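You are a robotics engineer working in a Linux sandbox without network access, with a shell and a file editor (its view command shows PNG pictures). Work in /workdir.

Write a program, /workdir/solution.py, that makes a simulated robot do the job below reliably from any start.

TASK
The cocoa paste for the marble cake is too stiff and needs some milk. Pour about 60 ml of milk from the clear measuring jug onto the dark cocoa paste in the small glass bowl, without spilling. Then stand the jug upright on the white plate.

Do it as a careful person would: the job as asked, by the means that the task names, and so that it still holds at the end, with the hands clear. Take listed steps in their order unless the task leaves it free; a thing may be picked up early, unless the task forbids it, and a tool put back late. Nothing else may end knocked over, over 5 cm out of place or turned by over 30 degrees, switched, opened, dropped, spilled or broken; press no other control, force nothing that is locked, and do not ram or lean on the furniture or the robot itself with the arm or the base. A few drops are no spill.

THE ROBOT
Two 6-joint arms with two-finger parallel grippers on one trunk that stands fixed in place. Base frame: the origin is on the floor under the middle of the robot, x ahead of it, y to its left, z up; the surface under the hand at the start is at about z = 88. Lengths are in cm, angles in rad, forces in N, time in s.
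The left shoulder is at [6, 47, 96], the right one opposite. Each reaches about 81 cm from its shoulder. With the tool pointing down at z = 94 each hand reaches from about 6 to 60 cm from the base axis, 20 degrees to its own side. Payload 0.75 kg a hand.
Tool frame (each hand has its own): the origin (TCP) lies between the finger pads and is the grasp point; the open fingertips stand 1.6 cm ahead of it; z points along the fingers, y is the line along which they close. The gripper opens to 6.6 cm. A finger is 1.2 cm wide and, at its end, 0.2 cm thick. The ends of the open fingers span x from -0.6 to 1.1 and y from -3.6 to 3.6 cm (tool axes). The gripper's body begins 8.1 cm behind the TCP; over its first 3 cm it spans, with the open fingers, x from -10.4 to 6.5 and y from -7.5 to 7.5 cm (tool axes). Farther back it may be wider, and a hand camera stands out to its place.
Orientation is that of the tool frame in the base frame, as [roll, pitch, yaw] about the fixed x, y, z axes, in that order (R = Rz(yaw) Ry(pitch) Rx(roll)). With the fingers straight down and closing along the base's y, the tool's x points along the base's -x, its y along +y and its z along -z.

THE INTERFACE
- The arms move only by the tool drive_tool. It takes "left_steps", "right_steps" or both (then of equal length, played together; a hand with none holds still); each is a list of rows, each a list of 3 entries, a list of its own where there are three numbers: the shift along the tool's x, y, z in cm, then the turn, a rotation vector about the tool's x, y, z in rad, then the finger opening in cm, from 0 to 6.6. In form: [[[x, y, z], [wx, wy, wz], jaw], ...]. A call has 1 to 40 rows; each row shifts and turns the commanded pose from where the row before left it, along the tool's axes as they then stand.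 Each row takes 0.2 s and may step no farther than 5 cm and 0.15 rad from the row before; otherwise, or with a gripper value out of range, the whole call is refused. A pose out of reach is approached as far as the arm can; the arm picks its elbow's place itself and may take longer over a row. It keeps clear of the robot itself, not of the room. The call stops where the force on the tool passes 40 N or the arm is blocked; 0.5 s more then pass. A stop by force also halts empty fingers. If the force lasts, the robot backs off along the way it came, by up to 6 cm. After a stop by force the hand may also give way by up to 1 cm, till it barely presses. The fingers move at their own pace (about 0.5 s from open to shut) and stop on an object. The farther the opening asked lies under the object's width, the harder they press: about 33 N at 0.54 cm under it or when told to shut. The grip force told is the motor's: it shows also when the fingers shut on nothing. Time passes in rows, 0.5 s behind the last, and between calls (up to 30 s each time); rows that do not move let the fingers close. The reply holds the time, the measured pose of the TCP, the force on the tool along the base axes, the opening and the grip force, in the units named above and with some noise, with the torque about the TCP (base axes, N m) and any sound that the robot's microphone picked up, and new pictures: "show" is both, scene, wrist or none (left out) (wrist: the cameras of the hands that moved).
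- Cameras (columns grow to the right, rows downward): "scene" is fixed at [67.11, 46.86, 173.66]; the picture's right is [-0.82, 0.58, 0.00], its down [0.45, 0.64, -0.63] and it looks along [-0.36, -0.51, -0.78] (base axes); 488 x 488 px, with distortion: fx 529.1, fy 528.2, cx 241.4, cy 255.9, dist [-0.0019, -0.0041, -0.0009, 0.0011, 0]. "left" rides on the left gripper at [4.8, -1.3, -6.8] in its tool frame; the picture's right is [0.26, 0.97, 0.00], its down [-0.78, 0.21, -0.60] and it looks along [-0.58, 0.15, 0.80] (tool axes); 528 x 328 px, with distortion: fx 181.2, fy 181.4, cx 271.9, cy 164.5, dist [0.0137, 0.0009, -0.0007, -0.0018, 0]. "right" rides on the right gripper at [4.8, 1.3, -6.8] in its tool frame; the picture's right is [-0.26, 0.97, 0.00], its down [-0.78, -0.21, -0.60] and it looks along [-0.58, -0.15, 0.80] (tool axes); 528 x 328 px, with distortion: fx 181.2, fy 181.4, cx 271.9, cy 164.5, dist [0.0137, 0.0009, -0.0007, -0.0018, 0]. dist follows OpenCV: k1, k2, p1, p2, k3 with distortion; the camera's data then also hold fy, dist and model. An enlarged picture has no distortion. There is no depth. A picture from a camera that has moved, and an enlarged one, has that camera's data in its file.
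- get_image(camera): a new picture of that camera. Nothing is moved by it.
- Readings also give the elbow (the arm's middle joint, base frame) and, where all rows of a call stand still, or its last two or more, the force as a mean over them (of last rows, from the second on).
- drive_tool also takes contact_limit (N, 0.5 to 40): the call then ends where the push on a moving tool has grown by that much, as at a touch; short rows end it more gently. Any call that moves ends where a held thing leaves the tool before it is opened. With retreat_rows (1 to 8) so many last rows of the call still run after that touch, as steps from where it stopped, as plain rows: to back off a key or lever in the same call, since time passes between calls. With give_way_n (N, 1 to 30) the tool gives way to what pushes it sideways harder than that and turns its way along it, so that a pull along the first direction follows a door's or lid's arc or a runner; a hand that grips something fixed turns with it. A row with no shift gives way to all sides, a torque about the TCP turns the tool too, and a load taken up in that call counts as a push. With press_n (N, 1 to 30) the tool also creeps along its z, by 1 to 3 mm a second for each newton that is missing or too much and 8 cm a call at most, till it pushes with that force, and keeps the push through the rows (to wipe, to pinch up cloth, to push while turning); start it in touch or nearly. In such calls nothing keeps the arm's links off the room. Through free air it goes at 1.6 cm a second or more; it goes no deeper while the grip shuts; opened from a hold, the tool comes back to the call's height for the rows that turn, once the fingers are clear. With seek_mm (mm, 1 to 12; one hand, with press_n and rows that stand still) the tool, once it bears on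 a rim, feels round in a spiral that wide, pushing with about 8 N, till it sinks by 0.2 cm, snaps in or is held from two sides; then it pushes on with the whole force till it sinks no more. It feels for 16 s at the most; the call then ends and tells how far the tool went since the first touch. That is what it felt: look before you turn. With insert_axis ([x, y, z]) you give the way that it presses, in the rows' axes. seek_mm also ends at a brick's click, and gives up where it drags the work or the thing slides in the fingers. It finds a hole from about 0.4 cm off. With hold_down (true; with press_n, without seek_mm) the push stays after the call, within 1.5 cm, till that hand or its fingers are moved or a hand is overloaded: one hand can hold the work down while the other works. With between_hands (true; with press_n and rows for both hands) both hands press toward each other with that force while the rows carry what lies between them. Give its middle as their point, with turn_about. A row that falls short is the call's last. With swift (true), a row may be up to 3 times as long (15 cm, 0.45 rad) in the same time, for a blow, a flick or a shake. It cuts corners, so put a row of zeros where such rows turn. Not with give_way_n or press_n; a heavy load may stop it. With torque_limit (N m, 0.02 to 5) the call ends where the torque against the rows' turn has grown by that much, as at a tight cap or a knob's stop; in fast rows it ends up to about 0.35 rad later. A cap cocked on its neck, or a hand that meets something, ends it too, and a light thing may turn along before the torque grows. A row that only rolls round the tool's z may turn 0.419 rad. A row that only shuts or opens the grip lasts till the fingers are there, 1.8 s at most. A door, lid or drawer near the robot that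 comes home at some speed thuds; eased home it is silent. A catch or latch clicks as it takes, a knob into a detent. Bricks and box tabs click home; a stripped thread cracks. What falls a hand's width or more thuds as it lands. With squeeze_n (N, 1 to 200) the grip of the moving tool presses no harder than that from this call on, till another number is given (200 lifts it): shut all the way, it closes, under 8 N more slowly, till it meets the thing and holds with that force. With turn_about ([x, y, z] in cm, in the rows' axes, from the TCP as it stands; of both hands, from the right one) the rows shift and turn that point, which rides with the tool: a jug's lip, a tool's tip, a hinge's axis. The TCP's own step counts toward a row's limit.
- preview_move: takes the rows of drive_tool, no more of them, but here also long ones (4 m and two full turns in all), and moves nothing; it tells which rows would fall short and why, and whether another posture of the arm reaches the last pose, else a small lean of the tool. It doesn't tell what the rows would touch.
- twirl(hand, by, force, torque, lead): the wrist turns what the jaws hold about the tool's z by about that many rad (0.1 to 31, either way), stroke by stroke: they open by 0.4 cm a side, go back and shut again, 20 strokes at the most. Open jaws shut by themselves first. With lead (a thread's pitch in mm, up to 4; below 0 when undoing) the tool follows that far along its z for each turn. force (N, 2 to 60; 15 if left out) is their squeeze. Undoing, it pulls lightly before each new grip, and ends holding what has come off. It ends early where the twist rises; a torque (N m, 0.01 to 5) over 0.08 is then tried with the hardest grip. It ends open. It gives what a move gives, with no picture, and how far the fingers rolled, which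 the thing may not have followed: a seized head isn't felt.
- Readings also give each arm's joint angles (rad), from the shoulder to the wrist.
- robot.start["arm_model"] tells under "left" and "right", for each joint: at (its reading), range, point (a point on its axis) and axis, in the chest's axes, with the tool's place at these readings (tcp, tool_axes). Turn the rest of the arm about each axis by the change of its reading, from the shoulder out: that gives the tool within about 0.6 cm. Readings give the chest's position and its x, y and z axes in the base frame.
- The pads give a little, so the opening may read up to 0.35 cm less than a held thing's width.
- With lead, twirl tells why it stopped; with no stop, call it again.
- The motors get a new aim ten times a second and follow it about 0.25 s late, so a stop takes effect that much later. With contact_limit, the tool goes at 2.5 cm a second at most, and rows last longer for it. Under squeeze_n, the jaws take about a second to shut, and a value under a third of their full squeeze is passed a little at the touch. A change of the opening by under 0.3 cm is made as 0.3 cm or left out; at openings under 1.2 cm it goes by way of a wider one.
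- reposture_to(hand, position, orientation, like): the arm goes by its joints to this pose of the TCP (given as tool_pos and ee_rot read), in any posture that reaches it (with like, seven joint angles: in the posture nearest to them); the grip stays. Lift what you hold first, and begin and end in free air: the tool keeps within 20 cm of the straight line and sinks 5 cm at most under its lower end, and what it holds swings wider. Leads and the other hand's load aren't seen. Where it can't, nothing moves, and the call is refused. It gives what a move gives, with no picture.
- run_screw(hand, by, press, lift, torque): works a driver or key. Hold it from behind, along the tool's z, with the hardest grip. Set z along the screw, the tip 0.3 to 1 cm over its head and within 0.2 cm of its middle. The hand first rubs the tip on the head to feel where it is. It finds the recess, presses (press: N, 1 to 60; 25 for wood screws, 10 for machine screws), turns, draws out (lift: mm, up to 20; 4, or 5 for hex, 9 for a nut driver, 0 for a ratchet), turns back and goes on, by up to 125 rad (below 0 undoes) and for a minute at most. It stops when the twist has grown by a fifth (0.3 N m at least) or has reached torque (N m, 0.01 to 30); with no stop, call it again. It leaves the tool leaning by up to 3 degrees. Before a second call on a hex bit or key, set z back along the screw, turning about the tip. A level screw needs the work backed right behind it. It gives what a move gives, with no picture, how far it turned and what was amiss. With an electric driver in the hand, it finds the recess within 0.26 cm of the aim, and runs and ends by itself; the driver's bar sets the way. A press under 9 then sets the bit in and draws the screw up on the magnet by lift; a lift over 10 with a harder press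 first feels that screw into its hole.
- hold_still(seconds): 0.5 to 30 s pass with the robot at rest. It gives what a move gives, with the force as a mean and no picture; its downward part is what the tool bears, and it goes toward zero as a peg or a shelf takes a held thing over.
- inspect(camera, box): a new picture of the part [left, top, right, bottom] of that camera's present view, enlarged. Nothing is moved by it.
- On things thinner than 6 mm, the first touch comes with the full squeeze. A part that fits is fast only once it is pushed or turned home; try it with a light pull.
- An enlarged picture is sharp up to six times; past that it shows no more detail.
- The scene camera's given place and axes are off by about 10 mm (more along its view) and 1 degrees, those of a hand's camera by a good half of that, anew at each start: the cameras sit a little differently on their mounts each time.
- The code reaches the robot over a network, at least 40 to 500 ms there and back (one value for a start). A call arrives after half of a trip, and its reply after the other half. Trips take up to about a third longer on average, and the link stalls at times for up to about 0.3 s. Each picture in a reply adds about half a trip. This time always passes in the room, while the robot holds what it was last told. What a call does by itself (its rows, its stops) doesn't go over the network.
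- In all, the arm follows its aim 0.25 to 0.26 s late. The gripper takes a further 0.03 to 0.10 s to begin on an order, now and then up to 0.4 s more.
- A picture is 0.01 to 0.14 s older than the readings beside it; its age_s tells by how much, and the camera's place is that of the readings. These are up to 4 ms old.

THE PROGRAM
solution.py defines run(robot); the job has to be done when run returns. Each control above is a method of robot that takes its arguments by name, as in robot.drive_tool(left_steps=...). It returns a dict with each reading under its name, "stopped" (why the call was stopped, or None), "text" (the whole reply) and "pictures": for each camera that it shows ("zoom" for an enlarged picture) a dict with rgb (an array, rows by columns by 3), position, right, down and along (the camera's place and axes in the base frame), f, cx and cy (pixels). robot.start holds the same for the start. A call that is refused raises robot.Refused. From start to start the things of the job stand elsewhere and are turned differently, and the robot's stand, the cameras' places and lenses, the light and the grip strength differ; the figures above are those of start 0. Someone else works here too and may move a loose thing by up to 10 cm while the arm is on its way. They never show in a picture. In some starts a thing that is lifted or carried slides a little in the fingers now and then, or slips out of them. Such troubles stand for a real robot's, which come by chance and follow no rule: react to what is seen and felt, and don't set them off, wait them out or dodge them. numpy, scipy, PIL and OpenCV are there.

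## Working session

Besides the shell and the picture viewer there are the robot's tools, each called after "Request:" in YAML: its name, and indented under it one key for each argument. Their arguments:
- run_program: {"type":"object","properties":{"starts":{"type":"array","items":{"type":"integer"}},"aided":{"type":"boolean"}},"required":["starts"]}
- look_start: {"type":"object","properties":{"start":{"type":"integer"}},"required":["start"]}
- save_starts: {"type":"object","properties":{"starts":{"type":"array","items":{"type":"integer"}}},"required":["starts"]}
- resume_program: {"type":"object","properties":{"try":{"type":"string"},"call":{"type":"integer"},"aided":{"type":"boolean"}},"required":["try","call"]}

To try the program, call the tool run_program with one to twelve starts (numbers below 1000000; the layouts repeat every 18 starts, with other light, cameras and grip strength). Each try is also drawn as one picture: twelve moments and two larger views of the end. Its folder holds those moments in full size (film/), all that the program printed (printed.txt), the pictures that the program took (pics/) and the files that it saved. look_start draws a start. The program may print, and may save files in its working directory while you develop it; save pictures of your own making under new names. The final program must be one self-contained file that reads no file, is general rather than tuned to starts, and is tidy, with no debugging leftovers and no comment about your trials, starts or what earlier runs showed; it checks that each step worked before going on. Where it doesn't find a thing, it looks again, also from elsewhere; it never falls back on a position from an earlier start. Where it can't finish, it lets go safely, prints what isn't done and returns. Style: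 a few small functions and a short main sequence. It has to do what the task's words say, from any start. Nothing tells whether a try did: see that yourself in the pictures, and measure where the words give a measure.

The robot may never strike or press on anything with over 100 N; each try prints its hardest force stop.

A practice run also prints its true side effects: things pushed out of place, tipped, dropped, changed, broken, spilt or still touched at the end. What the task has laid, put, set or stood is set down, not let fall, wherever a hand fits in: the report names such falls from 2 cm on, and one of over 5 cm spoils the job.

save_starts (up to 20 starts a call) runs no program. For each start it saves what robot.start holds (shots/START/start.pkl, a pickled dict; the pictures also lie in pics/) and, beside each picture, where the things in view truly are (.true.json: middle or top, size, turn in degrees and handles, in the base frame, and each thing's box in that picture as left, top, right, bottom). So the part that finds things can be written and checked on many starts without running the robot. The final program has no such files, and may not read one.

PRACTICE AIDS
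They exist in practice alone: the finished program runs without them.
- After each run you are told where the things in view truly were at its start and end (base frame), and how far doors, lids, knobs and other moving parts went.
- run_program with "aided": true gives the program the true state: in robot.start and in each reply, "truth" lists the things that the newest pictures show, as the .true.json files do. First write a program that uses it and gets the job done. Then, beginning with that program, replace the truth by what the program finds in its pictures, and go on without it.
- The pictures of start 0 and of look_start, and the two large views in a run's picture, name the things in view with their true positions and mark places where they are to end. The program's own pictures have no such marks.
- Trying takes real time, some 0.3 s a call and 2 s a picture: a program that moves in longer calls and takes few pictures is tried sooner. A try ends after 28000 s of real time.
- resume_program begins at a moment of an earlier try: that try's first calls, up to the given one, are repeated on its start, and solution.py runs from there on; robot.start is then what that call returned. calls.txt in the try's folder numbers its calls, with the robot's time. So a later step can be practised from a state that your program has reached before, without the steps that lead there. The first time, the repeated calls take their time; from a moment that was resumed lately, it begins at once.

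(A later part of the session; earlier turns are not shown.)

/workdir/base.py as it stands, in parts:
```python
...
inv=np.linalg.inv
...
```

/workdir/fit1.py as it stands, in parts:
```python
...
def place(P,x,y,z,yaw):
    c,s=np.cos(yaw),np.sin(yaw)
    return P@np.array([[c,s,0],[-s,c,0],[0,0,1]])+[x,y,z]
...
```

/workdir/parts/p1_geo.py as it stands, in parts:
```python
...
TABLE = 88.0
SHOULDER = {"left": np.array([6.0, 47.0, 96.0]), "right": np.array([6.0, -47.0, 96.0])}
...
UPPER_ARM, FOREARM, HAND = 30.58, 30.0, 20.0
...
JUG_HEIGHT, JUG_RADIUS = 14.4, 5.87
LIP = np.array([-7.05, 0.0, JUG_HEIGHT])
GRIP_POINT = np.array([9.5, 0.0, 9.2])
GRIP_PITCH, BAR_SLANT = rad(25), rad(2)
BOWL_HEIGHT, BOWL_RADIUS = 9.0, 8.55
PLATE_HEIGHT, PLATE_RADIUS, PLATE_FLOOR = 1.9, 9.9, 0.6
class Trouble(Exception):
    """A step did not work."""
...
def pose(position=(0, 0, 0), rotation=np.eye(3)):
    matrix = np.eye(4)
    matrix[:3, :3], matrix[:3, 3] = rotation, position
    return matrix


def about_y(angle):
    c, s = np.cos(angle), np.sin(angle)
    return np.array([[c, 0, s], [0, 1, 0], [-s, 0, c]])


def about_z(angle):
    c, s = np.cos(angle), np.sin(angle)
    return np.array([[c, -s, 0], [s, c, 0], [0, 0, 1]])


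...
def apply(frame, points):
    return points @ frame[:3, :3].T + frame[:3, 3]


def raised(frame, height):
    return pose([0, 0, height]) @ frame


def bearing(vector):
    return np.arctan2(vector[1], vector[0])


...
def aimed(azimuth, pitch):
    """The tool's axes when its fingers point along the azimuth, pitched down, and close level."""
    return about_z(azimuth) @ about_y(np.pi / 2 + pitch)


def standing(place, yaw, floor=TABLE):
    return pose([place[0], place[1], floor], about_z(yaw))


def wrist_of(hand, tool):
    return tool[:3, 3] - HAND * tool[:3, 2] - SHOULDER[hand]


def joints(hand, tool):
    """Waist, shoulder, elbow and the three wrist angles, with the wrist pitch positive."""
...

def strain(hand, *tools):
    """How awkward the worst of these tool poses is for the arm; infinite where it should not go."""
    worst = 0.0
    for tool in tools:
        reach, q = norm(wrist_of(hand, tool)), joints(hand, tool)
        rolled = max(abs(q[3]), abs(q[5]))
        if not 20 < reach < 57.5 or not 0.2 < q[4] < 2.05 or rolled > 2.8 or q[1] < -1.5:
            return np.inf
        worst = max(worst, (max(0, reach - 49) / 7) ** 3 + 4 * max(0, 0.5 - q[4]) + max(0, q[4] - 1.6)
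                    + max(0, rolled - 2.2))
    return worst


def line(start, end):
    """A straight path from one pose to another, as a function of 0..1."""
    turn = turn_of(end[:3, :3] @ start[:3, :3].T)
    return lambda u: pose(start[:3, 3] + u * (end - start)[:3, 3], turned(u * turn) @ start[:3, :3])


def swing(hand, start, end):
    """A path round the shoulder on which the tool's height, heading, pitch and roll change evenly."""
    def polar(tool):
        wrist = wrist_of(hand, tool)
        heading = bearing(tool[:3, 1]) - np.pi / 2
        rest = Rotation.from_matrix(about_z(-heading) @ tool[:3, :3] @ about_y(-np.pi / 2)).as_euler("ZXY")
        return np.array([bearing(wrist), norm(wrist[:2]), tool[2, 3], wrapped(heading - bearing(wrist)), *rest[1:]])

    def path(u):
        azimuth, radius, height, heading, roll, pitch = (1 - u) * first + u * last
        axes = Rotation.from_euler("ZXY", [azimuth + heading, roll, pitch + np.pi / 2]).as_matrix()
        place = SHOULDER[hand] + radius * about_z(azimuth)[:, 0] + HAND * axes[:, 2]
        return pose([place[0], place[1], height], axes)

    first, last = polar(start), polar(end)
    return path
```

```bash
cd /workdir
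python3 - <<'E'
s=open('parts/p1_geo.py').read()
s=s.replace("if not 20 < reach < 57.5 or not 0.2 < q[4] < 2.05 or rolled > 2.8 or q[1] < -1.5:","if not 18 < reach < 57.8 or not 0.15 < q[4] < 2.12 or rolled > 2.85 or q[1] < -1.5:")
s=s.replace("4 * max(0, 0.5 - q[4])","3 * max(0, 0.45 - q[4])")
s=s.replace('''def swing(hand, start, end):
    """A path round the shoulder on which the tool's height, heading, pitch and roll change evenly."""''','''def swing(hand, start, end, hump=0.0):
    """A path round the shoulder on which the tool's heading, pitch and roll change evenly."""''')
s=s.replace("return pose([place[0], place[1], height], axes)","return pose([place[0], place[1], height + hump * np.sin(np.pi * u)], axes)")
s=s.replace('''def strain(hand''','''def arm_points(hand, tool):
    """Points along the upper arm and the forearm."""
    waist, shoulder = joints(hand, tool)[:2]
    elbow = UPPER_ARM * aimed(waist, shoulder - 1.373)[:, 2]
    return SHOULDER[hand] + np.vstack([np.linspace(0 * elbow, elbow, 7), np.linspace(elbow, wrist_of(hand, tool), 8)])


def strain(hand''')
open('parts/p1_geo.py','w').write(s)
E
cat > parts/p2_plan.py <<'E'
# ---------------------------------------------------------------- planning

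Grip = namedtuple("Grip", "hand side")
GRIPS = [Grip(hand, side) for hand in SHOULDER for side in (1, -1)]
YAWS = rad(np.arange(-180, 180, 10))
STAND_OFF, LEAST_LIFT, CLUTTER_HEIGHT = 8.0, 7.0, 6.0
HAND_HULL = np.array([*product((-3, 2, 6.5), (-7.5, -3.7, 0, 3.7, 7.5), (-8.1, -11)),
                      *product((-10.4, -7), (-3, 3), (-8.1, -11)), *product((-4, 4), (-4, 0, 4), (-15, -19, -23)),
                      *product((0,), (-2.5, 2.5), (1.6, -3))])
JUG_HULL = np.array([[radius * np.cos(a), radius * np.sin(a), z] for a in YAWS[::3]
                     for radius, z in ((5, 0), (5.5, 7), (6.3, JUG_HEIGHT))] + [[10, 0, 3], [10, 0, 13]])


class Layout:
    """Where things stand. jug is None while the jug is in a hand; home is the place where it stood at first."""

    def __init__(self, eye):
        self.eye = eye
        self.jug = self.home = self.bowl = self.plate = None


def in_hand(side):
    """The tool in the jug's frame: it comes from the side and puts one finger through the handle."""
    return pose(GRIP_POINT, about_y(BAR_SLANT) @ aimed(side * np.pi / 2, GRIP_PITCH))


def backed(tool, distance):
    return tool @ pose([0, 0, -distance])


def parked(hand):
    outward = np.sign(SHOULDER[hand][1]) * rad(60)
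    return pose(SHOULDER[hand] + 22 * about_z(outward)[:, 0] + [0, 0, 21], aimed(outward, np.pi / 2))


def gap_to_post(points, place, radius, height):
    return np.maximum(norm(points[:, :2] - place[:2], axis=1) - radius, points[:, 2] - TABLE - height).min()


def room(points, layout):
    """The least room between these points and the bowl, or the crowded back of the table beside the plate."""
    beside = np.maximum(layout.plate[0] - 8 - points[:, 0], 12 - norm(points[:, :2] - layout.plate[:2], axis=1))
    back = np.maximum(beside, points[:, 2] - TABLE - 10.5).min()
    return min(gap_to_post(points, layout.bowl, BOWL_RADIUS, BOWL_HEIGHT), back + 1)


def sight_gap(eye, targets, points):
    """How near these points come to the lines of sight from the eye to the targets."""
    rays = targets - eye
    share = np.clip((points - eye) @ rays.T / (rays ** 2).sum(axis=1), 0, 1)
    return norm(points[:, None] - eye - share[..., None] * rays, axis=2).min()


def passage(hand, start, end, layout, load=None):
    """Paths that lead up, across and down from one tool pose to another. load: the held jug's hull, in tool axes."""
    hull = HAND_HULL if load is None else np.vstack([HAND_HULL, load])

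    def cost(up, down, hump):
        path = swing(hand, raised(start, up), raised(end, down), hump)
        tools = [path(u) for u in np.linspace(0, 1, 25)]
        points = np.vstack([apply(tool, hull) for tool in tools])
        gap = room(points, layout)
        if layout.jug is not None:
            gap = min(gap, gap_to_post(points, layout.jug[:3, 3], JUG_RADIUS + 1, JUG_HEIGHT))
        low = max(0, TABLE + CLUTTER_HEIGHT + 3 - points[:, 2].min())
        if gap < 2 or np.abs(np.diff([joints(hand, tool) for tool in tools], axis=0)).max() > 1.5:
            return np.inf
        return strain(hand, *tools) + 0.6 * max(0, 5 - gap) + 0.8 * low + 0.02 * (up + down + hump)

    def lifts(tool):
        aloft = apply(tool, hull)[:, 2].min() > TABLE + 12
        return [z for z in ((0, 4, 8) if aloft else (LEAST_LIFT, 10, 14, 18)) if strain(hand, raised(tool, z)) < np.inf]

    best = min([(cost(*choice), choice) for choice in product(lifts(start), lifts(end), (0, 6, 14))],
               default=(np.inf, None))
    if best[0] == np.inf:
        raise Trouble(f"there is no clear way for the {hand} hand")
    up, down, hump = best[1]
    above_start, above_end = raised(start, up), raised(end, down)
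    return [line(start, above_start), swing(hand, above_start, above_end, hump), line(above_end, end)]


def standing_cost(grip, jug, layout):
    """What it costs to take the jug from this pose, or to leave it there, in this grip."""
    tool = jug @ in_hand(grip.side)
    before = backed(tool, STAND_OFF)
    gap = min(room(apply(t, HAND_HULL), layout) for t in (tool, backed(tool, STAND_OFF / 2), before))
    if gap < 1:
        return np.inf
    return (strain(grip.hand, tool, before, raised(tool, LEAST_LIFT), raised(before, LEAST_LIFT))
            + 0.5 * max(0, 3.5 - gap) + max(0, -tool[0, 2] - 0.3))


def pouring(bowl, yaw, tilt):
    """The jug's pose over the bowl. It turns about its grip point and is higher while its base swings by."""
    lip = np.array([bowl[0], bowl[1], TABLE + BOWL_HEIGHT + 4]) + 0.5 * about_z(yaw)[:, 0]
    pivot = lip + about_z(yaw) @ about_y(-rad(75)) @ (GRIP_POINT - LIP)
    pivot[2] += np.interp(tilt, rad([0, 40, 56, 70]), [0, 2.5, 2.5, 0])
    return pose(pivot, about_z(yaw) @ about_y(-tilt)) @ pose(-GRIP_POINT)


def watching_cost(grip, jug, layout):
    """How badly the scene camera would see the tilted jug's milk: hidden by the arm, or against something white."""
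    tool = jug @ in_hand(grip.side)
    milk = apply(jug, np.array([[-2, -4.5, 0], [-2, 4.5, 0], [-4, -3, 7], [-4, 3, 7], [-5, 0, 0], [-6, 0, 12]]))
    hand, arm = apply(tool, HAND_HULL[:-4]), arm_points(grip.hand, tool)

    def clear(targets):
        return min(sight_gap(layout.eye, targets, hand) - 1.5, sight_gap(layout.eye, targets, arm) - 5)

    if clear(milk) < 0:
        return np.inf
    rays = milk[:5] - layout.eye
    behind = milk[:5] + rays * ((TABLE + 2.5 - milk[:5, 2]) / rays[:, 2])[:, None]
    white = min(norm(behind[:, :2] - layout.bowl[:2], axis=1).min() - 6.5,
                norm(behind[:, :2] - layout.plate[:2], axis=1).min() - PLATE_RADIUS)
    along = rays[0, :2] @ jug[:2, 2] / norm(rays[0, :2])
    return (0.5 * max(0, 3 - clear(milk)) + 0.3 * max(0, 2 - clear(apply(jug, JUG_HULL[2::3])))
            + 0.6 * max(0, 2.5 - white) + 0.7 * along ** 2)


def pour_plan(grip, layout):
    """Cost and the jug's yaw for the best pour in this grip."""
    def cost(yaw):
        tools = [pouring(layout.bowl, yaw, tilt) @ in_hand(grip.side) for tilt in rad([0, 20, 40, 55, 70, 85])]
        awkward = strain(grip.hand, *tools)
        if awkward == np.inf or np.abs(np.diff([joints(grip.hand, tool) for tool in tools], axis=0)).max() > 1.5:
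            return np.inf
        return 1.5 * awkward + watching_cost(grip, pouring(layout.bowl, yaw, rad(75)), layout)

    return min((cost(yaw), yaw) for yaw in YAWS)


def plate_plan(grip, layout):
    """Cost and the jug's yaw for standing it on the plate, with the hand on the robot's side."""
    return min((standing_cost(grip, standing(layout.plate, yaw, TABLE + PLATE_FLOOR), layout), yaw)
               for yaw in YAWS if np.cos(yaw) < -0.45)


def resting_poses(layout):
    """Poses for setting the jug down to change grips: on the free table between its own place and the bowl."""
    home, bowl, plate = layout.home[:2], layout.bowl[:2], layout.plate[:2]
    places = [home + step * (bowl - home) / norm(bowl - home) for step in (0, 4, 8, 12, 16, 20)]
    places = [p for p in places if norm(p - bowl) > 17.5 and norm(p - plate) > 17.5]
    jugs = [standing(place, yaw) for place in places for yaw in YAWS]
    return [jug for jug in jugs if room(apply(jug, JUG_HULL[-2:]), layout) > 3]


class Routes:
    """The cheapest chains of grips that lead to the pour, if that is still to do, and on to the plate."""

    REGRIP = 2.0

    def __init__(self, layout, poured):
        self.layout = layout
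        rests = resting_poses(layout)
        costs = {grip: np.array([standing_cost(grip, jug, layout) for jug in rests]) for grip in GRIPS}
        unease = np.array([0.03 * norm(jug[:2, 3] - layout.home[:2]) + max(0, jug[0, 0]) for jug in rests])
        self.change = {(a, b): min(zip(self.REGRIP + costs[a] + costs[b] + unease, rests), key=lambda way: way[0],
                                   default=(np.inf, None)) for a, b in product(GRIPS, GRIPS)}
        self.to_go = self.chains({grip: plate_plan(grip, layout)[0] for grip in GRIPS})
        if not poured:
            self.to_go = self.chains({grip: pour_plan(grip, layout)[0] + self.to_go[grip][0] for grip in GRIPS})

    def chains(self, goal_costs):
        """For each grip: the cost to the goal, and the next grip (None if it serves as it is)."""
        best = {grip: (cost, None) for grip, cost in goal_costs.items()}
        for _, a, b in product(range(3), GRIPS, GRIPS):
            if self.change[a, b][0] + best[b][0] < best[a][0]:
                best[a] = (self.change[a, b][0] + best[b][0], b)
        return best

    def first_grip(self):
        cost, grip = min((standing_cost(grip, self.layout.jug, self.layout) + self.to_go[grip][0], grip) for grip in GRIPS)
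        if cost == np.inf:
            raise Trouble("no grip on the handle leads on from here")
        return grip

    def resting_pose(self, grip):
        """Where to set the jug down for the next grip; None if this grip serves."""
        cost, following = self.to_go[grip]
        if cost == np.inf:
            raise Trouble("this grip leads nowhere")
        return following and self.change[grip, following][1]


E
cat > tplan.py <<'E'
import pickle,time,sys,json,numpy as np
exec(open('parts/p1_geo.py').read()+open('parts/p2_plan.py').read())
np.set_printoptions(precision=1,suppress=True)
def truth(i):
    s=pickle.load(open(f'shots/{i}/start.pkl','rb'))
    T={t['name']:t for t in json.load(open(f'shots/{i}/pics/000_scene.true.json'))['things']}
    t=T['measuring jug']; y=rad(t['yaw']); L=Layout(s['pictures']['scene']['position'])
    L.jug=standing(np.array(t['centre'])-1.4*about_z(y)[:,0],y); L.home=L.jug[:3,3].copy()
    L.bowl=np.array(T['small glass bowl']['centre']); L.plate=np.array(T['side plate']['centre'])
    return s,L
def sim(L,paths=True):
    s=''; n=0; grip=None
    def way(h,a,b,load=None):
        if not paths: return ''
        try: p=passage(h,a,b,L,load); return ''
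        except Trouble: return ' NOWAY'
    for poured in (False,True):
        R=Routes(L,poured)
        for k in range(6):
            if grip is None:
                grip=R.first_grip(); n+=1; s+=' %s%+d(%.1f)'%(grip.hand[0],grip.side,standing_cost(grip,L.jug,L))
                g=in_hand(grip.side); tool=L.jug@g; load=apply(inv(g),JUG_HULL); h=grip.hand
                s+=way(h,parked(h),backed(tool,STAND_OFF)); L.jug=None
            rest=R.resting_pose(grip)
            if rest is None: break
            s+=way(h,tool,rest@g,load); J=L.jug=rest; s+=' >[%.0f,%.0f,%.0f](%.1f)'%(J[0,3],J[1,3],np.degrees(bearing(J[:3,0])),standing_cost(grip,J,L)); grip=None
        else: raise Trouble('loop')
        if not poured:
            c,yaw=pour_plan(grip,L); t2=pouring(L.bowl,yaw,0)@g; s+=way(h,tool,t2,load); tool=t2
            s+=' POUR(%.1f y%.0f d%.0f w%.1f)'%(c,np.degrees(yaw),max(norm(wrist_of(h,pouring(L.bowl,yaw,t)@g)) for t in rad([0,50,80])),watching_cost(grip,pouring(L.bowl,yaw,rad(75)),L))
        else:
            c,yaw=plate_plan(grip,L); t2=standing(L.plate,yaw,88.6)@g; s+=way(h,tool,t2,load); s+=' PLATE(%.1f y%.0f)'%(c,np.degrees(yaw))
    return n,s
if __name__=='__main__':
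  for i in range(int(sys.argv[1]),int(sys.argv[2])):
    s,L=truth(i); t0=time.time()
    try: print(i,*sim(L))
    except Trouble as e: print(i,'FAIL',e)
E
time python3 tplan.py 0 36
```

```text
0 3  l-1(0.2) >[42,7,130](0.7) r-1(0.5) POUR(0.6 y160 d45 w0.6) >[41,14,-180](0.2) l+1(0.0) PLATE(1.2 y-150)
1 3  l-1(0.0) >[39,-3,110](0.4) r-1(0.1) POUR(0.6 y170 d37 w0.6) >[40,1,140](0.3) l+1(0.4) PLATE(1.5 y-150)
2 1  r-1(0.0) POUR(1.0 y170 d48 w0.6) PLATE(3.1 y150)
3 2  l-1(1.0) >[35,-7,100](0.1) r-1(0.0) POUR(3.7 y110 d42 w2.7) PLATE(3.1 y150)
4 2  l-1(0.1) >[36,17,140](0.5) l+1(0.6) POUR(0.7 y-160 d51 w0.6) PLATE(1.5 y-150)
5 3  l+1(0.1) >[40,8,140](0.5) r-1(0.2) POUR(0.7 y160 d45 w0.7) >[40,8,140](0.2) l+1(0.5) PLATE(1.8 y-150)
6 2  r+1(0.9) POUR(1.0 y-70 d37 w1.0) >[37,8,-90](0.0) l+1(0.2) PLATE(1.5 y-150)
7 2  r-1(0.1) POUR(0.6 y170 d44 w0.6) >[33,13,-170](0.0) l+1(0.2) PLATE(1.5 y-150)
8 3  l-1(0.1) >[38,7,130](0.6) r-1(0.3) POUR(0.8 y170 d40 w0.8) >[38,11,140](0.5) l+1(0.5) PLATE(1.3 y-150)
9 4  l-1(0.0) >[44,10,140](1.5) l+1(1.4) >[44,10,-100](0.0) r+1(1.1) POUR(1.2 y-120 d51 w0.6) >[44,10,-100](1.1) l+1(0.0) PLATE(1.2 y-150)
10 2  r+1(1.6) POUR(0.9 y-60 d34 w0.8) >[34,9,-90](0.0) l+1(0.1) PLATE(1.5 y-150)
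11 1  l+1(0.8) POUR(1.2 y-160 d53 w0.8) PLATE(1.3 y-150)
12 FAIL no grip on the handle leads on from here
13 3  l-1(0.1) >[33,9,130](0.5) r-1(0.6) POUR(0.6 y-180 d47 w0.6) >[31,13,-180](0.4) l+1(0.1) PLATE(1.2 y-150)
14 2  r-1(1.9) POUR(2.0 y120 d50 w1.5) >[49,6,170](0.0) l+1(0.0) PLATE(1.8 y-150)
15 2  r+1(1.0) POUR(1.0 y-70 d37 w1.0) >[37,6,-100](0.1) l+1(0.0) PLATE(1.5 y-150)
16 3  l+1(0.0) >[36,12,-90](0.1) r+1(0.4) POUR(0.9 y-70 d38 w0.9) >[36,12,-90](0.4) l+1(0.1) PLATE(1.2 y-150)
17 3  l-1(0.0) >[38,-3,110](0.4) r-1(0.0) POUR(0.6 y150 d37 w0.6) >[37,9,-180](0.2) l+1(0.0) PLATE(1.5 y-150)
18 4  l-1(0.2) >[39,22,150](0.6) l+1(0.5) >[41,10,-90](0.1) r+1(0.2) POUR(2.0 y-120 d53 w1.2) >[41,10,-90](0.2) l+1(0.1) PLATE(1.2 y-150)
19 3  l-1(0.0) >[39,-3,110](0.4) r-1(0.1) POUR(0.6 y160 d36 w0.6) >[40,1,140](0.3) l+1(0.4) PLATE(1.5 y-150)
20 1  r-1(0.0) POUR(1.0 y170 d48 w0.6) PLATE(3.1 y150)
21 2  l-1(1.0) >[35,-7,100](0.1) r-1(0.0) POUR(0.9 y170 d46 w0.7) PLATE(3.1 y150)
22 2  l-1(0.1) >[36,17,140](0.5) l+1(0.6) POUR(1.5 y170 d55 w0.7) PLATE(1.5 y-150)
23 1  l+1(0.1) POUR(3.5 y-160 d57 w1.0) PLATE(1.8 y-150)
24 2  r+1(0.9) POUR(1.0 y-70 d37 w0.9) >[37,8,-90](0.0) l+1(0.2) PLATE(1.5 y-150)
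25 2  r-1(0.1) POUR(0.6 y160 d42 w0.6) >[33,13,-170](0.0) l+1(0.2) PLATE(1.5 y-150)
26 3  l-1(0.1) >[38,7,130](0.6) r-1(0.3) POUR(1.0 y170 d40 w1.0) >[38,11,140](0.5) l+1(0.5) PLATE(1.3 y-150)
27 4  l-1(0.0) >[44,10,140](1.5) l+1(1.4) >[44,10,-100](0.0) r+1(1.1) POUR(2.4 y-120 d51 w1.7) >[44,10,-100](1.1) l+1(0.0) PLATE(1.2 y-150)
28 2  r+1(1.6) POUR(0.8 y-60 d34 w0.8) >[34,9,-90](0.0) l+1(0.1) PLATE(1.5 y-150)
29 1  l+1(0.8) POUR(1.8 y-150 d54 w1.2) PLATE(1.3 y-150)
30 FAIL no grip on the handle leads on from here
31 2  l-1(0.1) >[31,13,130](0.5) l+1(0.7) POUR(3.2 y-160 d56 w1.3) PLATE(1.2 y-150)
32 2  r-1(1.9) POUR(1.5 y130 d48 w1.3) >[49,6,170](0.0) l+1(0.0) PLATE(1.8 y-150)
33 2  r+1(1.0) POUR(1.0 y-70 d37 w1.0) >[37,6,-100](0.1) l+1(0.0) PLATE(1.5 y-150)
34 1  l+1(0.0) POUR(3.1 y-170 d56 w1.1) PLATE(1.2 y-150)
35 3  l-1(0.0) >[38,-3,110](0.4) r-1(0.0) POUR(0.6 y150 d37 w0.6) >[37,9,-180](0.2) l+1(0.0) PLATE(1.5 y-150)
real	0m33.743s
user	0m33.486s
sys	0m0.164s
```

```bash
cd /workdir && ls && cat parts/p1_geo.py
```

```text
base.py
data
e1.py
fit1.py
m.png
m0.png
m1.png
m2.png
mont.py
parts
pics
runs
shots
solution.py
start0
t2.py
tab.py
tplan.py
"""Pour 60 ml of milk from the measuring jug onto the cocoa paste, then stand the jug on the plate.

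Lengths are in cm, angles in rad. A pose is a 4 x 4 matrix in the base frame. The jug's frame has its
origin under the middle of its base, z up its axis and x toward its handle.
"""
from collections import namedtuple
from itertools import product

import cv2
import numpy as np
from numpy import radians as rad
from numpy.linalg import inv, norm
from scipy.spatial.transform import Rotation

WANTED_ML = 60.0
TABLE = 88.0

SHOULDER = {"left": np.array([6.0, 47.0, 96.0]), "right": np.array([6.0, -47.0, 96.0])}
OTHER = {"left": "right", "right": "left"}
UPPER_ARM, FOREARM, HAND = 30.58, 30.0, 20.0
OPEN, NARROW = 6.6, 3.6

JUG_HEIGHT, JUG_RADIUS = 14.4, 5.87
LIP = np.array([-7.05, 0.0, JUG_HEIGHT])
GRIP_POINT = np.array([9.5, 0.0, 9.2])
GRIP_PITCH, BAR_SLANT = rad(25), rad(2)
BOWL_HEIGHT, BOWL_RADIUS = 9.0, 8.55
PLATE_HEIGHT, PLATE_RADIUS, PLATE_FLOOR = 1.9, 9.9, 0.6


class Trouble(Exception):
    """A step did not work."""


# ---------------------------------------------------------------- poses and kinematics

def pose(position=(0, 0, 0), rotation=np.eye(3)):
    matrix = np.eye(4)
    matrix[:3, :3], matrix[:3, 3] = rotation, position
    return matrix


def about_y(angle):
    c, s = np.cos(angle), np.sin(angle)
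    return np.array([[c, 0, s], [0, 1, 0], [-s, 0, c]])


def about_z(angle):
    c, s = np.cos(angle), np.sin(angle)
    return np.array([[c, -s, 0], [s, c, 0], [0, 0, 1]])


def turned(vector):
    return cv2.Rodrigues(np.array(vector, float))[0]


def turn_of(rotation):
    return Rotation.from_matrix(rotation).as_rotvec()


def apply(frame, points):
    return points @ frame[:3, :3].T + frame[:3, 3]


def raised(frame, height):
    return pose([0, 0, height]) @ frame


def bearing(vector):
    return np.arctan2(vector[1], vector[0])


def wrapped(angle):
    return (angle + np.pi) % (2 * np.pi) - np.pi


def aimed(azimuth, pitch):
    """The tool's axes when its fingers point along the azimuth, pitched down, and close level."""
    return about_z(azimuth) @ about_y(np.pi / 2 + pitch)


def standing(place, yaw, floor=TABLE):
    return pose([place[0], place[1], floor], about_z(yaw))


def wrist_of(hand, tool):
    return tool[:3, 3] - HAND * tool[:3, 2] - SHOULDER[hand]


def joints(hand, tool):
    """Waist, shoulder, elbow and the three wrist angles, with the wrist pitch positive."""
    wrist = wrist_of(hand, tool)
    reach = np.clip(norm(wrist), 5, UPPER_ARM + FOREARM - 0.01)
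    rise = np.arctan2(wrist[2], np.hypot(wrist[0], wrist[1]))
    upper = rise + np.arccos((reach ** 2 + UPPER_ARM ** 2 - FOREARM ** 2) / (2 * reach * UPPER_ARM))
    fore = rise - np.arccos((reach ** 2 - UPPER_ARM ** 2 + FOREARM ** 2) / (2 * reach * FOREARM))
    m = about_y(fore) @ about_z(-bearing(wrist)) @ tool[:3, :3] @ about_y(-np.pi / 2)
    return np.array([bearing(wrist), 1.373 - upper, 0.197 + upper - fore, np.arctan2(m[1, 0], -m[2, 0]),
                     np.arccos(np.clip(m[0, 0], -1, 1)), np.arctan2(m[0, 1], m[0, 2])])


def arm_points(hand, tool):
    """Points along the upper arm and the forearm."""
    waist, shoulder = joints(hand, tool)[:2]
    elbow = UPPER_ARM * aimed(waist, shoulder - 1.373)[:, 2]
    return SHOULDER[hand] + np.vstack([np.linspace(0 * elbow, elbow, 7), np.linspace(elbow, wrist_of(hand, tool), 8)])


def strain(hand, *tools):
    """How awkward the worst of these tool poses is for the arm; infinite where it should not go."""
    worst = 0.0
    for tool in tools:
        reach, q = norm(wrist_of(hand, tool)), joints(hand, tool)
        rolled = max(abs(q[3]), abs(q[5]))
        if not 18 < reach < 57.8 or not 0.15 < q[4] < 2.12 or rolled > 2.85 or q[1] < -1.5:
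            return np.inf
        worst = max(worst, (max(0, reach - 49) / 7) ** 3 + 3 * max(0, 0.45 - q[4]) + max(0, q[4] - 1.6)
                    + max(0, rolled - 2.2))
    return worst


def line(start, end):
    """A straight path from one pose to another, as a function of 0..1."""
    turn = turn_of(end[:3, :3] @ start[:3, :3].T)
    return lambda u: pose(start[:3, 3] + u * (end - start)[:3, 3], turned(u * turn) @ start[:3, :3])


def swing(hand, start, end, hump=0.0):
    """A path round the shoulder on which the tool's heading, pitch and roll change evenly."""
    def polar(tool):
        wrist = wrist_of(hand, tool)
        heading = bearing(tool[:3, 1]) - np.pi / 2
        rest = Rotation.from_matrix(about_z(-heading) @ tool[:3, :3] @ about_y(-np.pi / 2)).as_euler("ZXY")
        return np.array([bearing(wrist), norm(wrist[:2]), tool[2, 3], wrapped(heading - bearing(wrist)), *rest[1:]])

    def path(u):
        azimuth, radius, height, heading, roll, pitch = (1 - u) * first + u * last
        axes = Rotation.from_euler("ZXY", [azimuth + heading, roll, pitch + np.pi / 2]).as_matrix()
        place = SHOULDER[hand] + radius * about_z(azimuth)[:, 0] + HAND * axes[:, 2]
        return pose([place[0], place[1], height + hump * np.sin(np.pi * u)], axes)

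    first, last = polar(start), polar(end)
    return path
```

```bash
cd /workdir && cat parts/p2_plan.py && cat tplan.py
```

```text
# ---------------------------------------------------------------- planning

Grip = namedtuple("Grip", "hand side")
GRIPS = [Grip(hand, side) for hand in SHOULDER for side in (1, -1)]
YAWS = rad(np.arange(-180, 180, 10))
STAND_OFF, LEAST_LIFT, CLUTTER_HEIGHT = 8.0, 7.0, 6.0
HAND_HULL = np.array([*product((-3, 2, 6.5), (-7.5, -3.7, 0, 3.7, 7.5), (-8.1, -11)),
                      *product((-10.4, -7), (-3, 3), (-8.1, -11)), *product((-4, 4), (-4, 0, 4), (-15, -19, -23)),
                      *product((0,), (-2.5, 2.5), (1.6, -3))])
JUG_HULL = np.array([[radius * np.cos(a), radius * np.sin(a), z] for a in YAWS[::3]
                     for radius, z in ((5, 0), (5.5, 7), (6.3, JUG_HEIGHT))] + [[10, 0, 3], [10, 0, 13]])


class Layout:
    """Where things stand. jug is None while the jug is in a hand; home is the place where it stood at first."""

    def __init__(self, eye):
        self.eye = eye
        self.jug = self.home = self.bowl = self.plate = None


def in_hand(side):
    """The tool in the jug's frame: it comes from the side and puts one finger through the handle."""
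    return pose(GRIP_POINT, about_y(BAR_SLANT) @ aimed(side * np.pi / 2, GRIP_PITCH))


def backed(tool, distance):
    return tool @ pose([0, 0, -distance])


def parked(hand):
    outward = np.sign(SHOULDER[hand][1]) * rad(60)
    return pose(SHOULDER[hand] + 22 * about_z(outward)[:, 0] + [0, 0, 21], aimed(outward, np.pi / 2))


def gap_to_post(points, place, radius, height):
    return np.maximum(norm(points[:, :2] - place[:2], axis=1) - radius, points[:, 2] - TABLE - height).min()


def room(points, layout):
    """The least room between these points and the bowl, or the crowded back of the table beside the plate."""
    beside = np.maximum(layout.plate[0] - 8 - points[:, 0], 12 - norm(points[:, :2] - layout.plate[:2], axis=1))
    back = np.maximum(beside, points[:, 2] - TABLE - 10.5).min()
    return min(gap_to_post(points, layout.bowl, BOWL_RADIUS, BOWL_HEIGHT), back + 1)


def sight_gap(eye, targets, points):
    """How near these points come to the lines of sight from the eye to the targets."""
    rays = targets - eye
    share = np.clip((points - eye) @ rays.T / (rays ** 2).sum(axis=1), 0, 1)
    return norm(points[:, None] - eye - share[..., None] * rays, axis=2).min()


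def passage(hand, start, end, layout, load=None):
    """Paths that lead up, across and down from one tool pose to another. load: the held jug's hull, in tool axes."""
    hull = HAND_HULL if load is None else np.vstack([HAND_HULL, load])

    def cost(up, down, hump):
        path = swing(hand, raised(start, up), raised(end, down), hump)
        tools = [path(u) for u in np.linspace(0, 1, 25)]
        points = np.vstack([apply(tool, hull) for tool in tools])
        gap = room(points, layout)
        if layout.jug is not None:
            gap = min(gap, gap_to_post(points, layout.jug[:3, 3], JUG_RADIUS + 1, JUG_HEIGHT))
        low = max(0, TABLE + CLUTTER_HEIGHT + 3 - points[:, 2].min())
        if gap < 2 or np.abs(np.diff([joints(hand, tool) for tool in tools], axis=0)).max() > 1.5:
            return np.inf
        return strain(hand, *tools) + 0.6 * max(0, 5 - gap) + 0.8 * low + 0.02 * (up + down + hump)

    def lifts(tool):
        aloft = apply(tool, hull)[:, 2].min() > TABLE + 12
        return [z for z in ((0, 4, 8) if aloft else (LEAST_LIFT, 10, 14, 18)) if strain(hand, raised(tool, z)) < np.inf]

    best = min([(cost(*choice), choice) for choice in product(lifts(start), lifts(end), (0, 6, 14))],
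               default=(np.inf, None))
    if best[0] == np.inf:
        raise Trouble(f"there is no clear way for the {hand} hand")
    up, down, hump = best[1]
    above_start, above_end = raised(start, up), raised(end, down)
    return [line(start, above_start), swing(hand, above_start, above_end, hump), line(above_end, end)]


def standing_cost(grip, jug, layout):
    """What it costs to take the jug from this pose, or to leave it there, in this grip."""
    tool = jug @ in_hand(grip.side)
    before = backed(tool, STAND_OFF)
    gap = min(room(apply(t, HAND_HULL), layout) for t in (tool, backed(tool, STAND_OFF / 2), before))
    if gap < 1:
        return np.inf
    return (strain(grip.hand, tool, before, raised(tool, LEAST_LIFT), raised(before, LEAST_LIFT))
            + 0.5 * max(0, 3.5 - gap) + max(0, -tool[0, 2] - 0.3))


def pouring(bowl, yaw, tilt):
    """The jug's pose over the bowl. It turns about its grip point and is higher while its base swings by."""
    lip = np.array([bowl[0], bowl[1], TABLE + BOWL_HEIGHT + 4]) + 0.5 * about_z(yaw)[:, 0]
    pivot = lip + about_z(yaw) @ about_y(-rad(75)) @ (GRIP_POINT - LIP)
    pivot[2] += np.interp(tilt, rad([0, 40, 56, 70]), [0, 2.5, 2.5, 0])
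    return pose(pivot, about_z(yaw) @ about_y(-tilt)) @ pose(-GRIP_POINT)


def watching_cost(grip, jug, layout):
    """How badly the scene camera would see the tilted jug's milk: hidden by the arm, or against something white."""
    tool = jug @ in_hand(grip.side)
    milk = apply(jug, np.array([[-2, -4.5, 0], [-2, 4.5, 0], [-4, -3, 7], [-4, 3, 7], [-5, 0, 0], [-6, 0, 12]]))
    hand, arm = apply(tool, HAND_HULL[:-4]), arm_points(grip.hand, tool)

    def clear(targets):
        return min(sight_gap(layout.eye, targets, hand) - 1.5, sight_gap(layout.eye, targets, arm) - 5)

    if clear(milk) < 0:
        return np.inf
    rays = milk[:5] - layout.eye
    behind = milk[:5] + rays * ((TABLE + 2.5 - milk[:5, 2]) / rays[:, 2])[:, None]
    white = min(norm(behind[:, :2] - layout.bowl[:2], axis=1).min() - 6.5,
                norm(behind[:, :2] - layout.plate[:2], axis=1).min() - PLATE_RADIUS)
    along = rays[0, :2] @ jug[:2, 2] / norm(rays[0, :2])
    return (0.5 * max(0, 3 - clear(milk)) + 0.3 * max(0, 2 - clear(apply(jug, JUG_HULL[2::3])))
            + 0.6 * max(0, 2.5 - white) + 0.7 * along ** 2)


def pour_plan(grip, layout):
    """Cost and the jug's yaw for the best pour in this grip."""
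    def cost(yaw):
        tools = [pouring(layout.bowl, yaw, tilt) @ in_hand(grip.side) for tilt in rad([0, 20, 40, 55, 70, 85])]
        awkward = strain(grip.hand, *tools)
        if awkward == np.inf or np.abs(np.diff([joints(grip.hand, tool) for tool in tools], axis=0)).max() > 1.5:
            return np.inf
        return 1.5 * awkward + watching_cost(grip, pouring(layout.bowl, yaw, rad(75)), layout)

    return min((cost(yaw), yaw) for yaw in YAWS)


def plate_plan(grip, layout):
    """Cost and the jug's yaw for standing it on the plate, with the hand on the robot's side."""
    return min((standing_cost(grip, standing(layout.plate, yaw, TABLE + PLATE_FLOOR), layout), yaw)
               for yaw in YAWS if np.cos(yaw) < -0.45)


def resting_poses(layout):
    """Poses for setting the jug down to change grips: on the free table between its own place and the bowl."""
    home, bowl, plate = layout.home[:2], layout.bowl[:2], layout.plate[:2]
    places = [home + step * (bowl - home) / norm(bowl - home) for step in (0, 4, 8, 12, 16, 20)]
    places = [p for p in places if norm(p - bowl) > 17.5 and norm(p - plate) > 17.5]
    jugs = [standing(place, yaw) for place in places for yaw in YAWS]
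    return [jug for jug in jugs if room(apply(jug, JUG_HULL[-2:]), layout) > 3]


class Routes:
    """The cheapest chains of grips that lead to the pour, if that is still to do, and on to the plate."""

    REGRIP = 2.0

    def __init__(self, layout, poured):
        self.layout = layout
        rests = resting_poses(layout)
        costs = {grip: np.array([standing_cost(grip, jug, layout) for jug in rests]) for grip in GRIPS}
        unease = np.array([0.03 * norm(jug[:2, 3] - layout.home[:2]) + max(0, jug[0, 0]) for jug in rests])
        self.change = {(a, b): min(zip(self.REGRIP + costs[a] + costs[b] + unease, rests), key=lambda way: way[0],
                                   default=(np.inf, None)) for a, b in product(GRIPS, GRIPS)}
        self.to_go = self.chains({grip: plate_plan(grip, layout)[0] for grip in GRIPS})
        if not poured:
            self.to_go = self.chains({grip: pour_plan(grip, layout)[0] + self.to_go[grip][0] for grip in GRIPS})

    def chains(self, goal_costs):
        """For each grip: the cost to the goal, and the next grip (None if it serves as it is)."""
        best = {grip: (cost, None) for grip, cost in goal_costs.items()}
        for _, a, b in product(range(3), GRIPS, GRIPS):
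            if self.change[a, b][0] + best[b][0] < best[a][0]:
                best[a] = (self.change[a, b][0] + best[b][0], b)
        return best

    def first_grip(self):
        cost, grip = min((standing_cost(grip, self.layout.jug, self.layout) + self.to_go[grip][0], grip) for grip in GRIPS)
        if cost == np.inf:
            raise Trouble("no grip on the handle leads on from here")
        return grip

    def resting_pose(self, grip):
        """Where to set the jug down for the next grip; None if this grip serves."""
        cost, following = self.to_go[grip]
        if cost == np.inf:
            raise Trouble("this grip leads nowhere")
        return following and self.change[grip, following][1]


import pickle,time,sys,json,numpy as np
exec(open('parts/p1_geo.py').read()+open('parts/p2_plan.py').read())
np.set_printoptions(precision=1,suppress=True)
def truth(i):
    s=pickle.load(open(f'shots/{i}/start.pkl','rb'))
    T={t['name']:t for t in json.load(open(f'shots/{i}/pics/000_scene.true.json'))['things']}
    t=T['measuring jug']; y=rad(t['yaw']); L=Layout(s['pictures']['scene']['position'])
    L.jug=standing(np.array(t['centre'])-1.4*about_z(y)[:,0],y); L.home=L.jug[:3,3].copy()
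    L.bowl=np.array(T['small glass bowl']['centre']); L.plate=np.array(T['side plate']['centre'])
    return s,L
def sim(L,paths=True):
    s=''; n=0; grip=None
    def way(h,a,b,load=None):
        if not paths: return ''
        try: p=passage(h,a,b,L,load); return ''
        except Trouble: return ' NOWAY'
    for poured in (False,True):
        R=Routes(L,poured)
        for k in range(6):
            if grip is None:
                grip=R.first_grip(); n+=1; s+=' %s%+d(%.1f)'%(grip.hand[0],grip.side,standing_cost(grip,L.jug,L))
                g=in_hand(grip.side); tool=L.jug@g; load=apply(inv(g),JUG_HULL); h=grip.hand
                s+=way(h,parked(h),backed(tool,STAND_OFF)); L.jug=None
            rest=R.resting_pose(grip)
            if rest is None: break
            s+=way(h,tool,rest@g,load); J=L.jug=rest; s+=' >[%.0f,%.0f,%.0f](%.1f)'%(J[0,3],J[1,3],np.degrees(bearing(J[:3,0])),standing_cost(grip,J,L)); grip=None
        else: raise Trouble('loop')
        if not poured:
            c,yaw=pour_plan(grip,L); t2=pouring(L.bowl,yaw,0)@g; s+=way(h,tool,t2,load); tool=t2
            s+=' POUR(%.1f y%.0f d%.0f w%.1f)'%(c,np.degrees(yaw),max(norm(wrist_of(h,pouring(L.bowl,yaw,t)@g)) for t in rad([0,50,80])),watching_cost(grip,pouring(L.bowl,yaw,rad(75)),L))
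        else:
            c,yaw=plate_plan(grip,L); t2=standing(L.plate,yaw,88.6)@g; s+=way(h,tool,t2,load); s+=' PLATE(%.1f y%.0f)'%(c,np.degrees(yaw))
    return n,s
if __name__=='__main__':
  for i in range(int(sys.argv[1]),int(sys.argv[2])):
    s,L=truth(i); t0=time.time()
    try: print(i,*sim(L))
    except Trouble as e: print(i,'FAIL',e)
```

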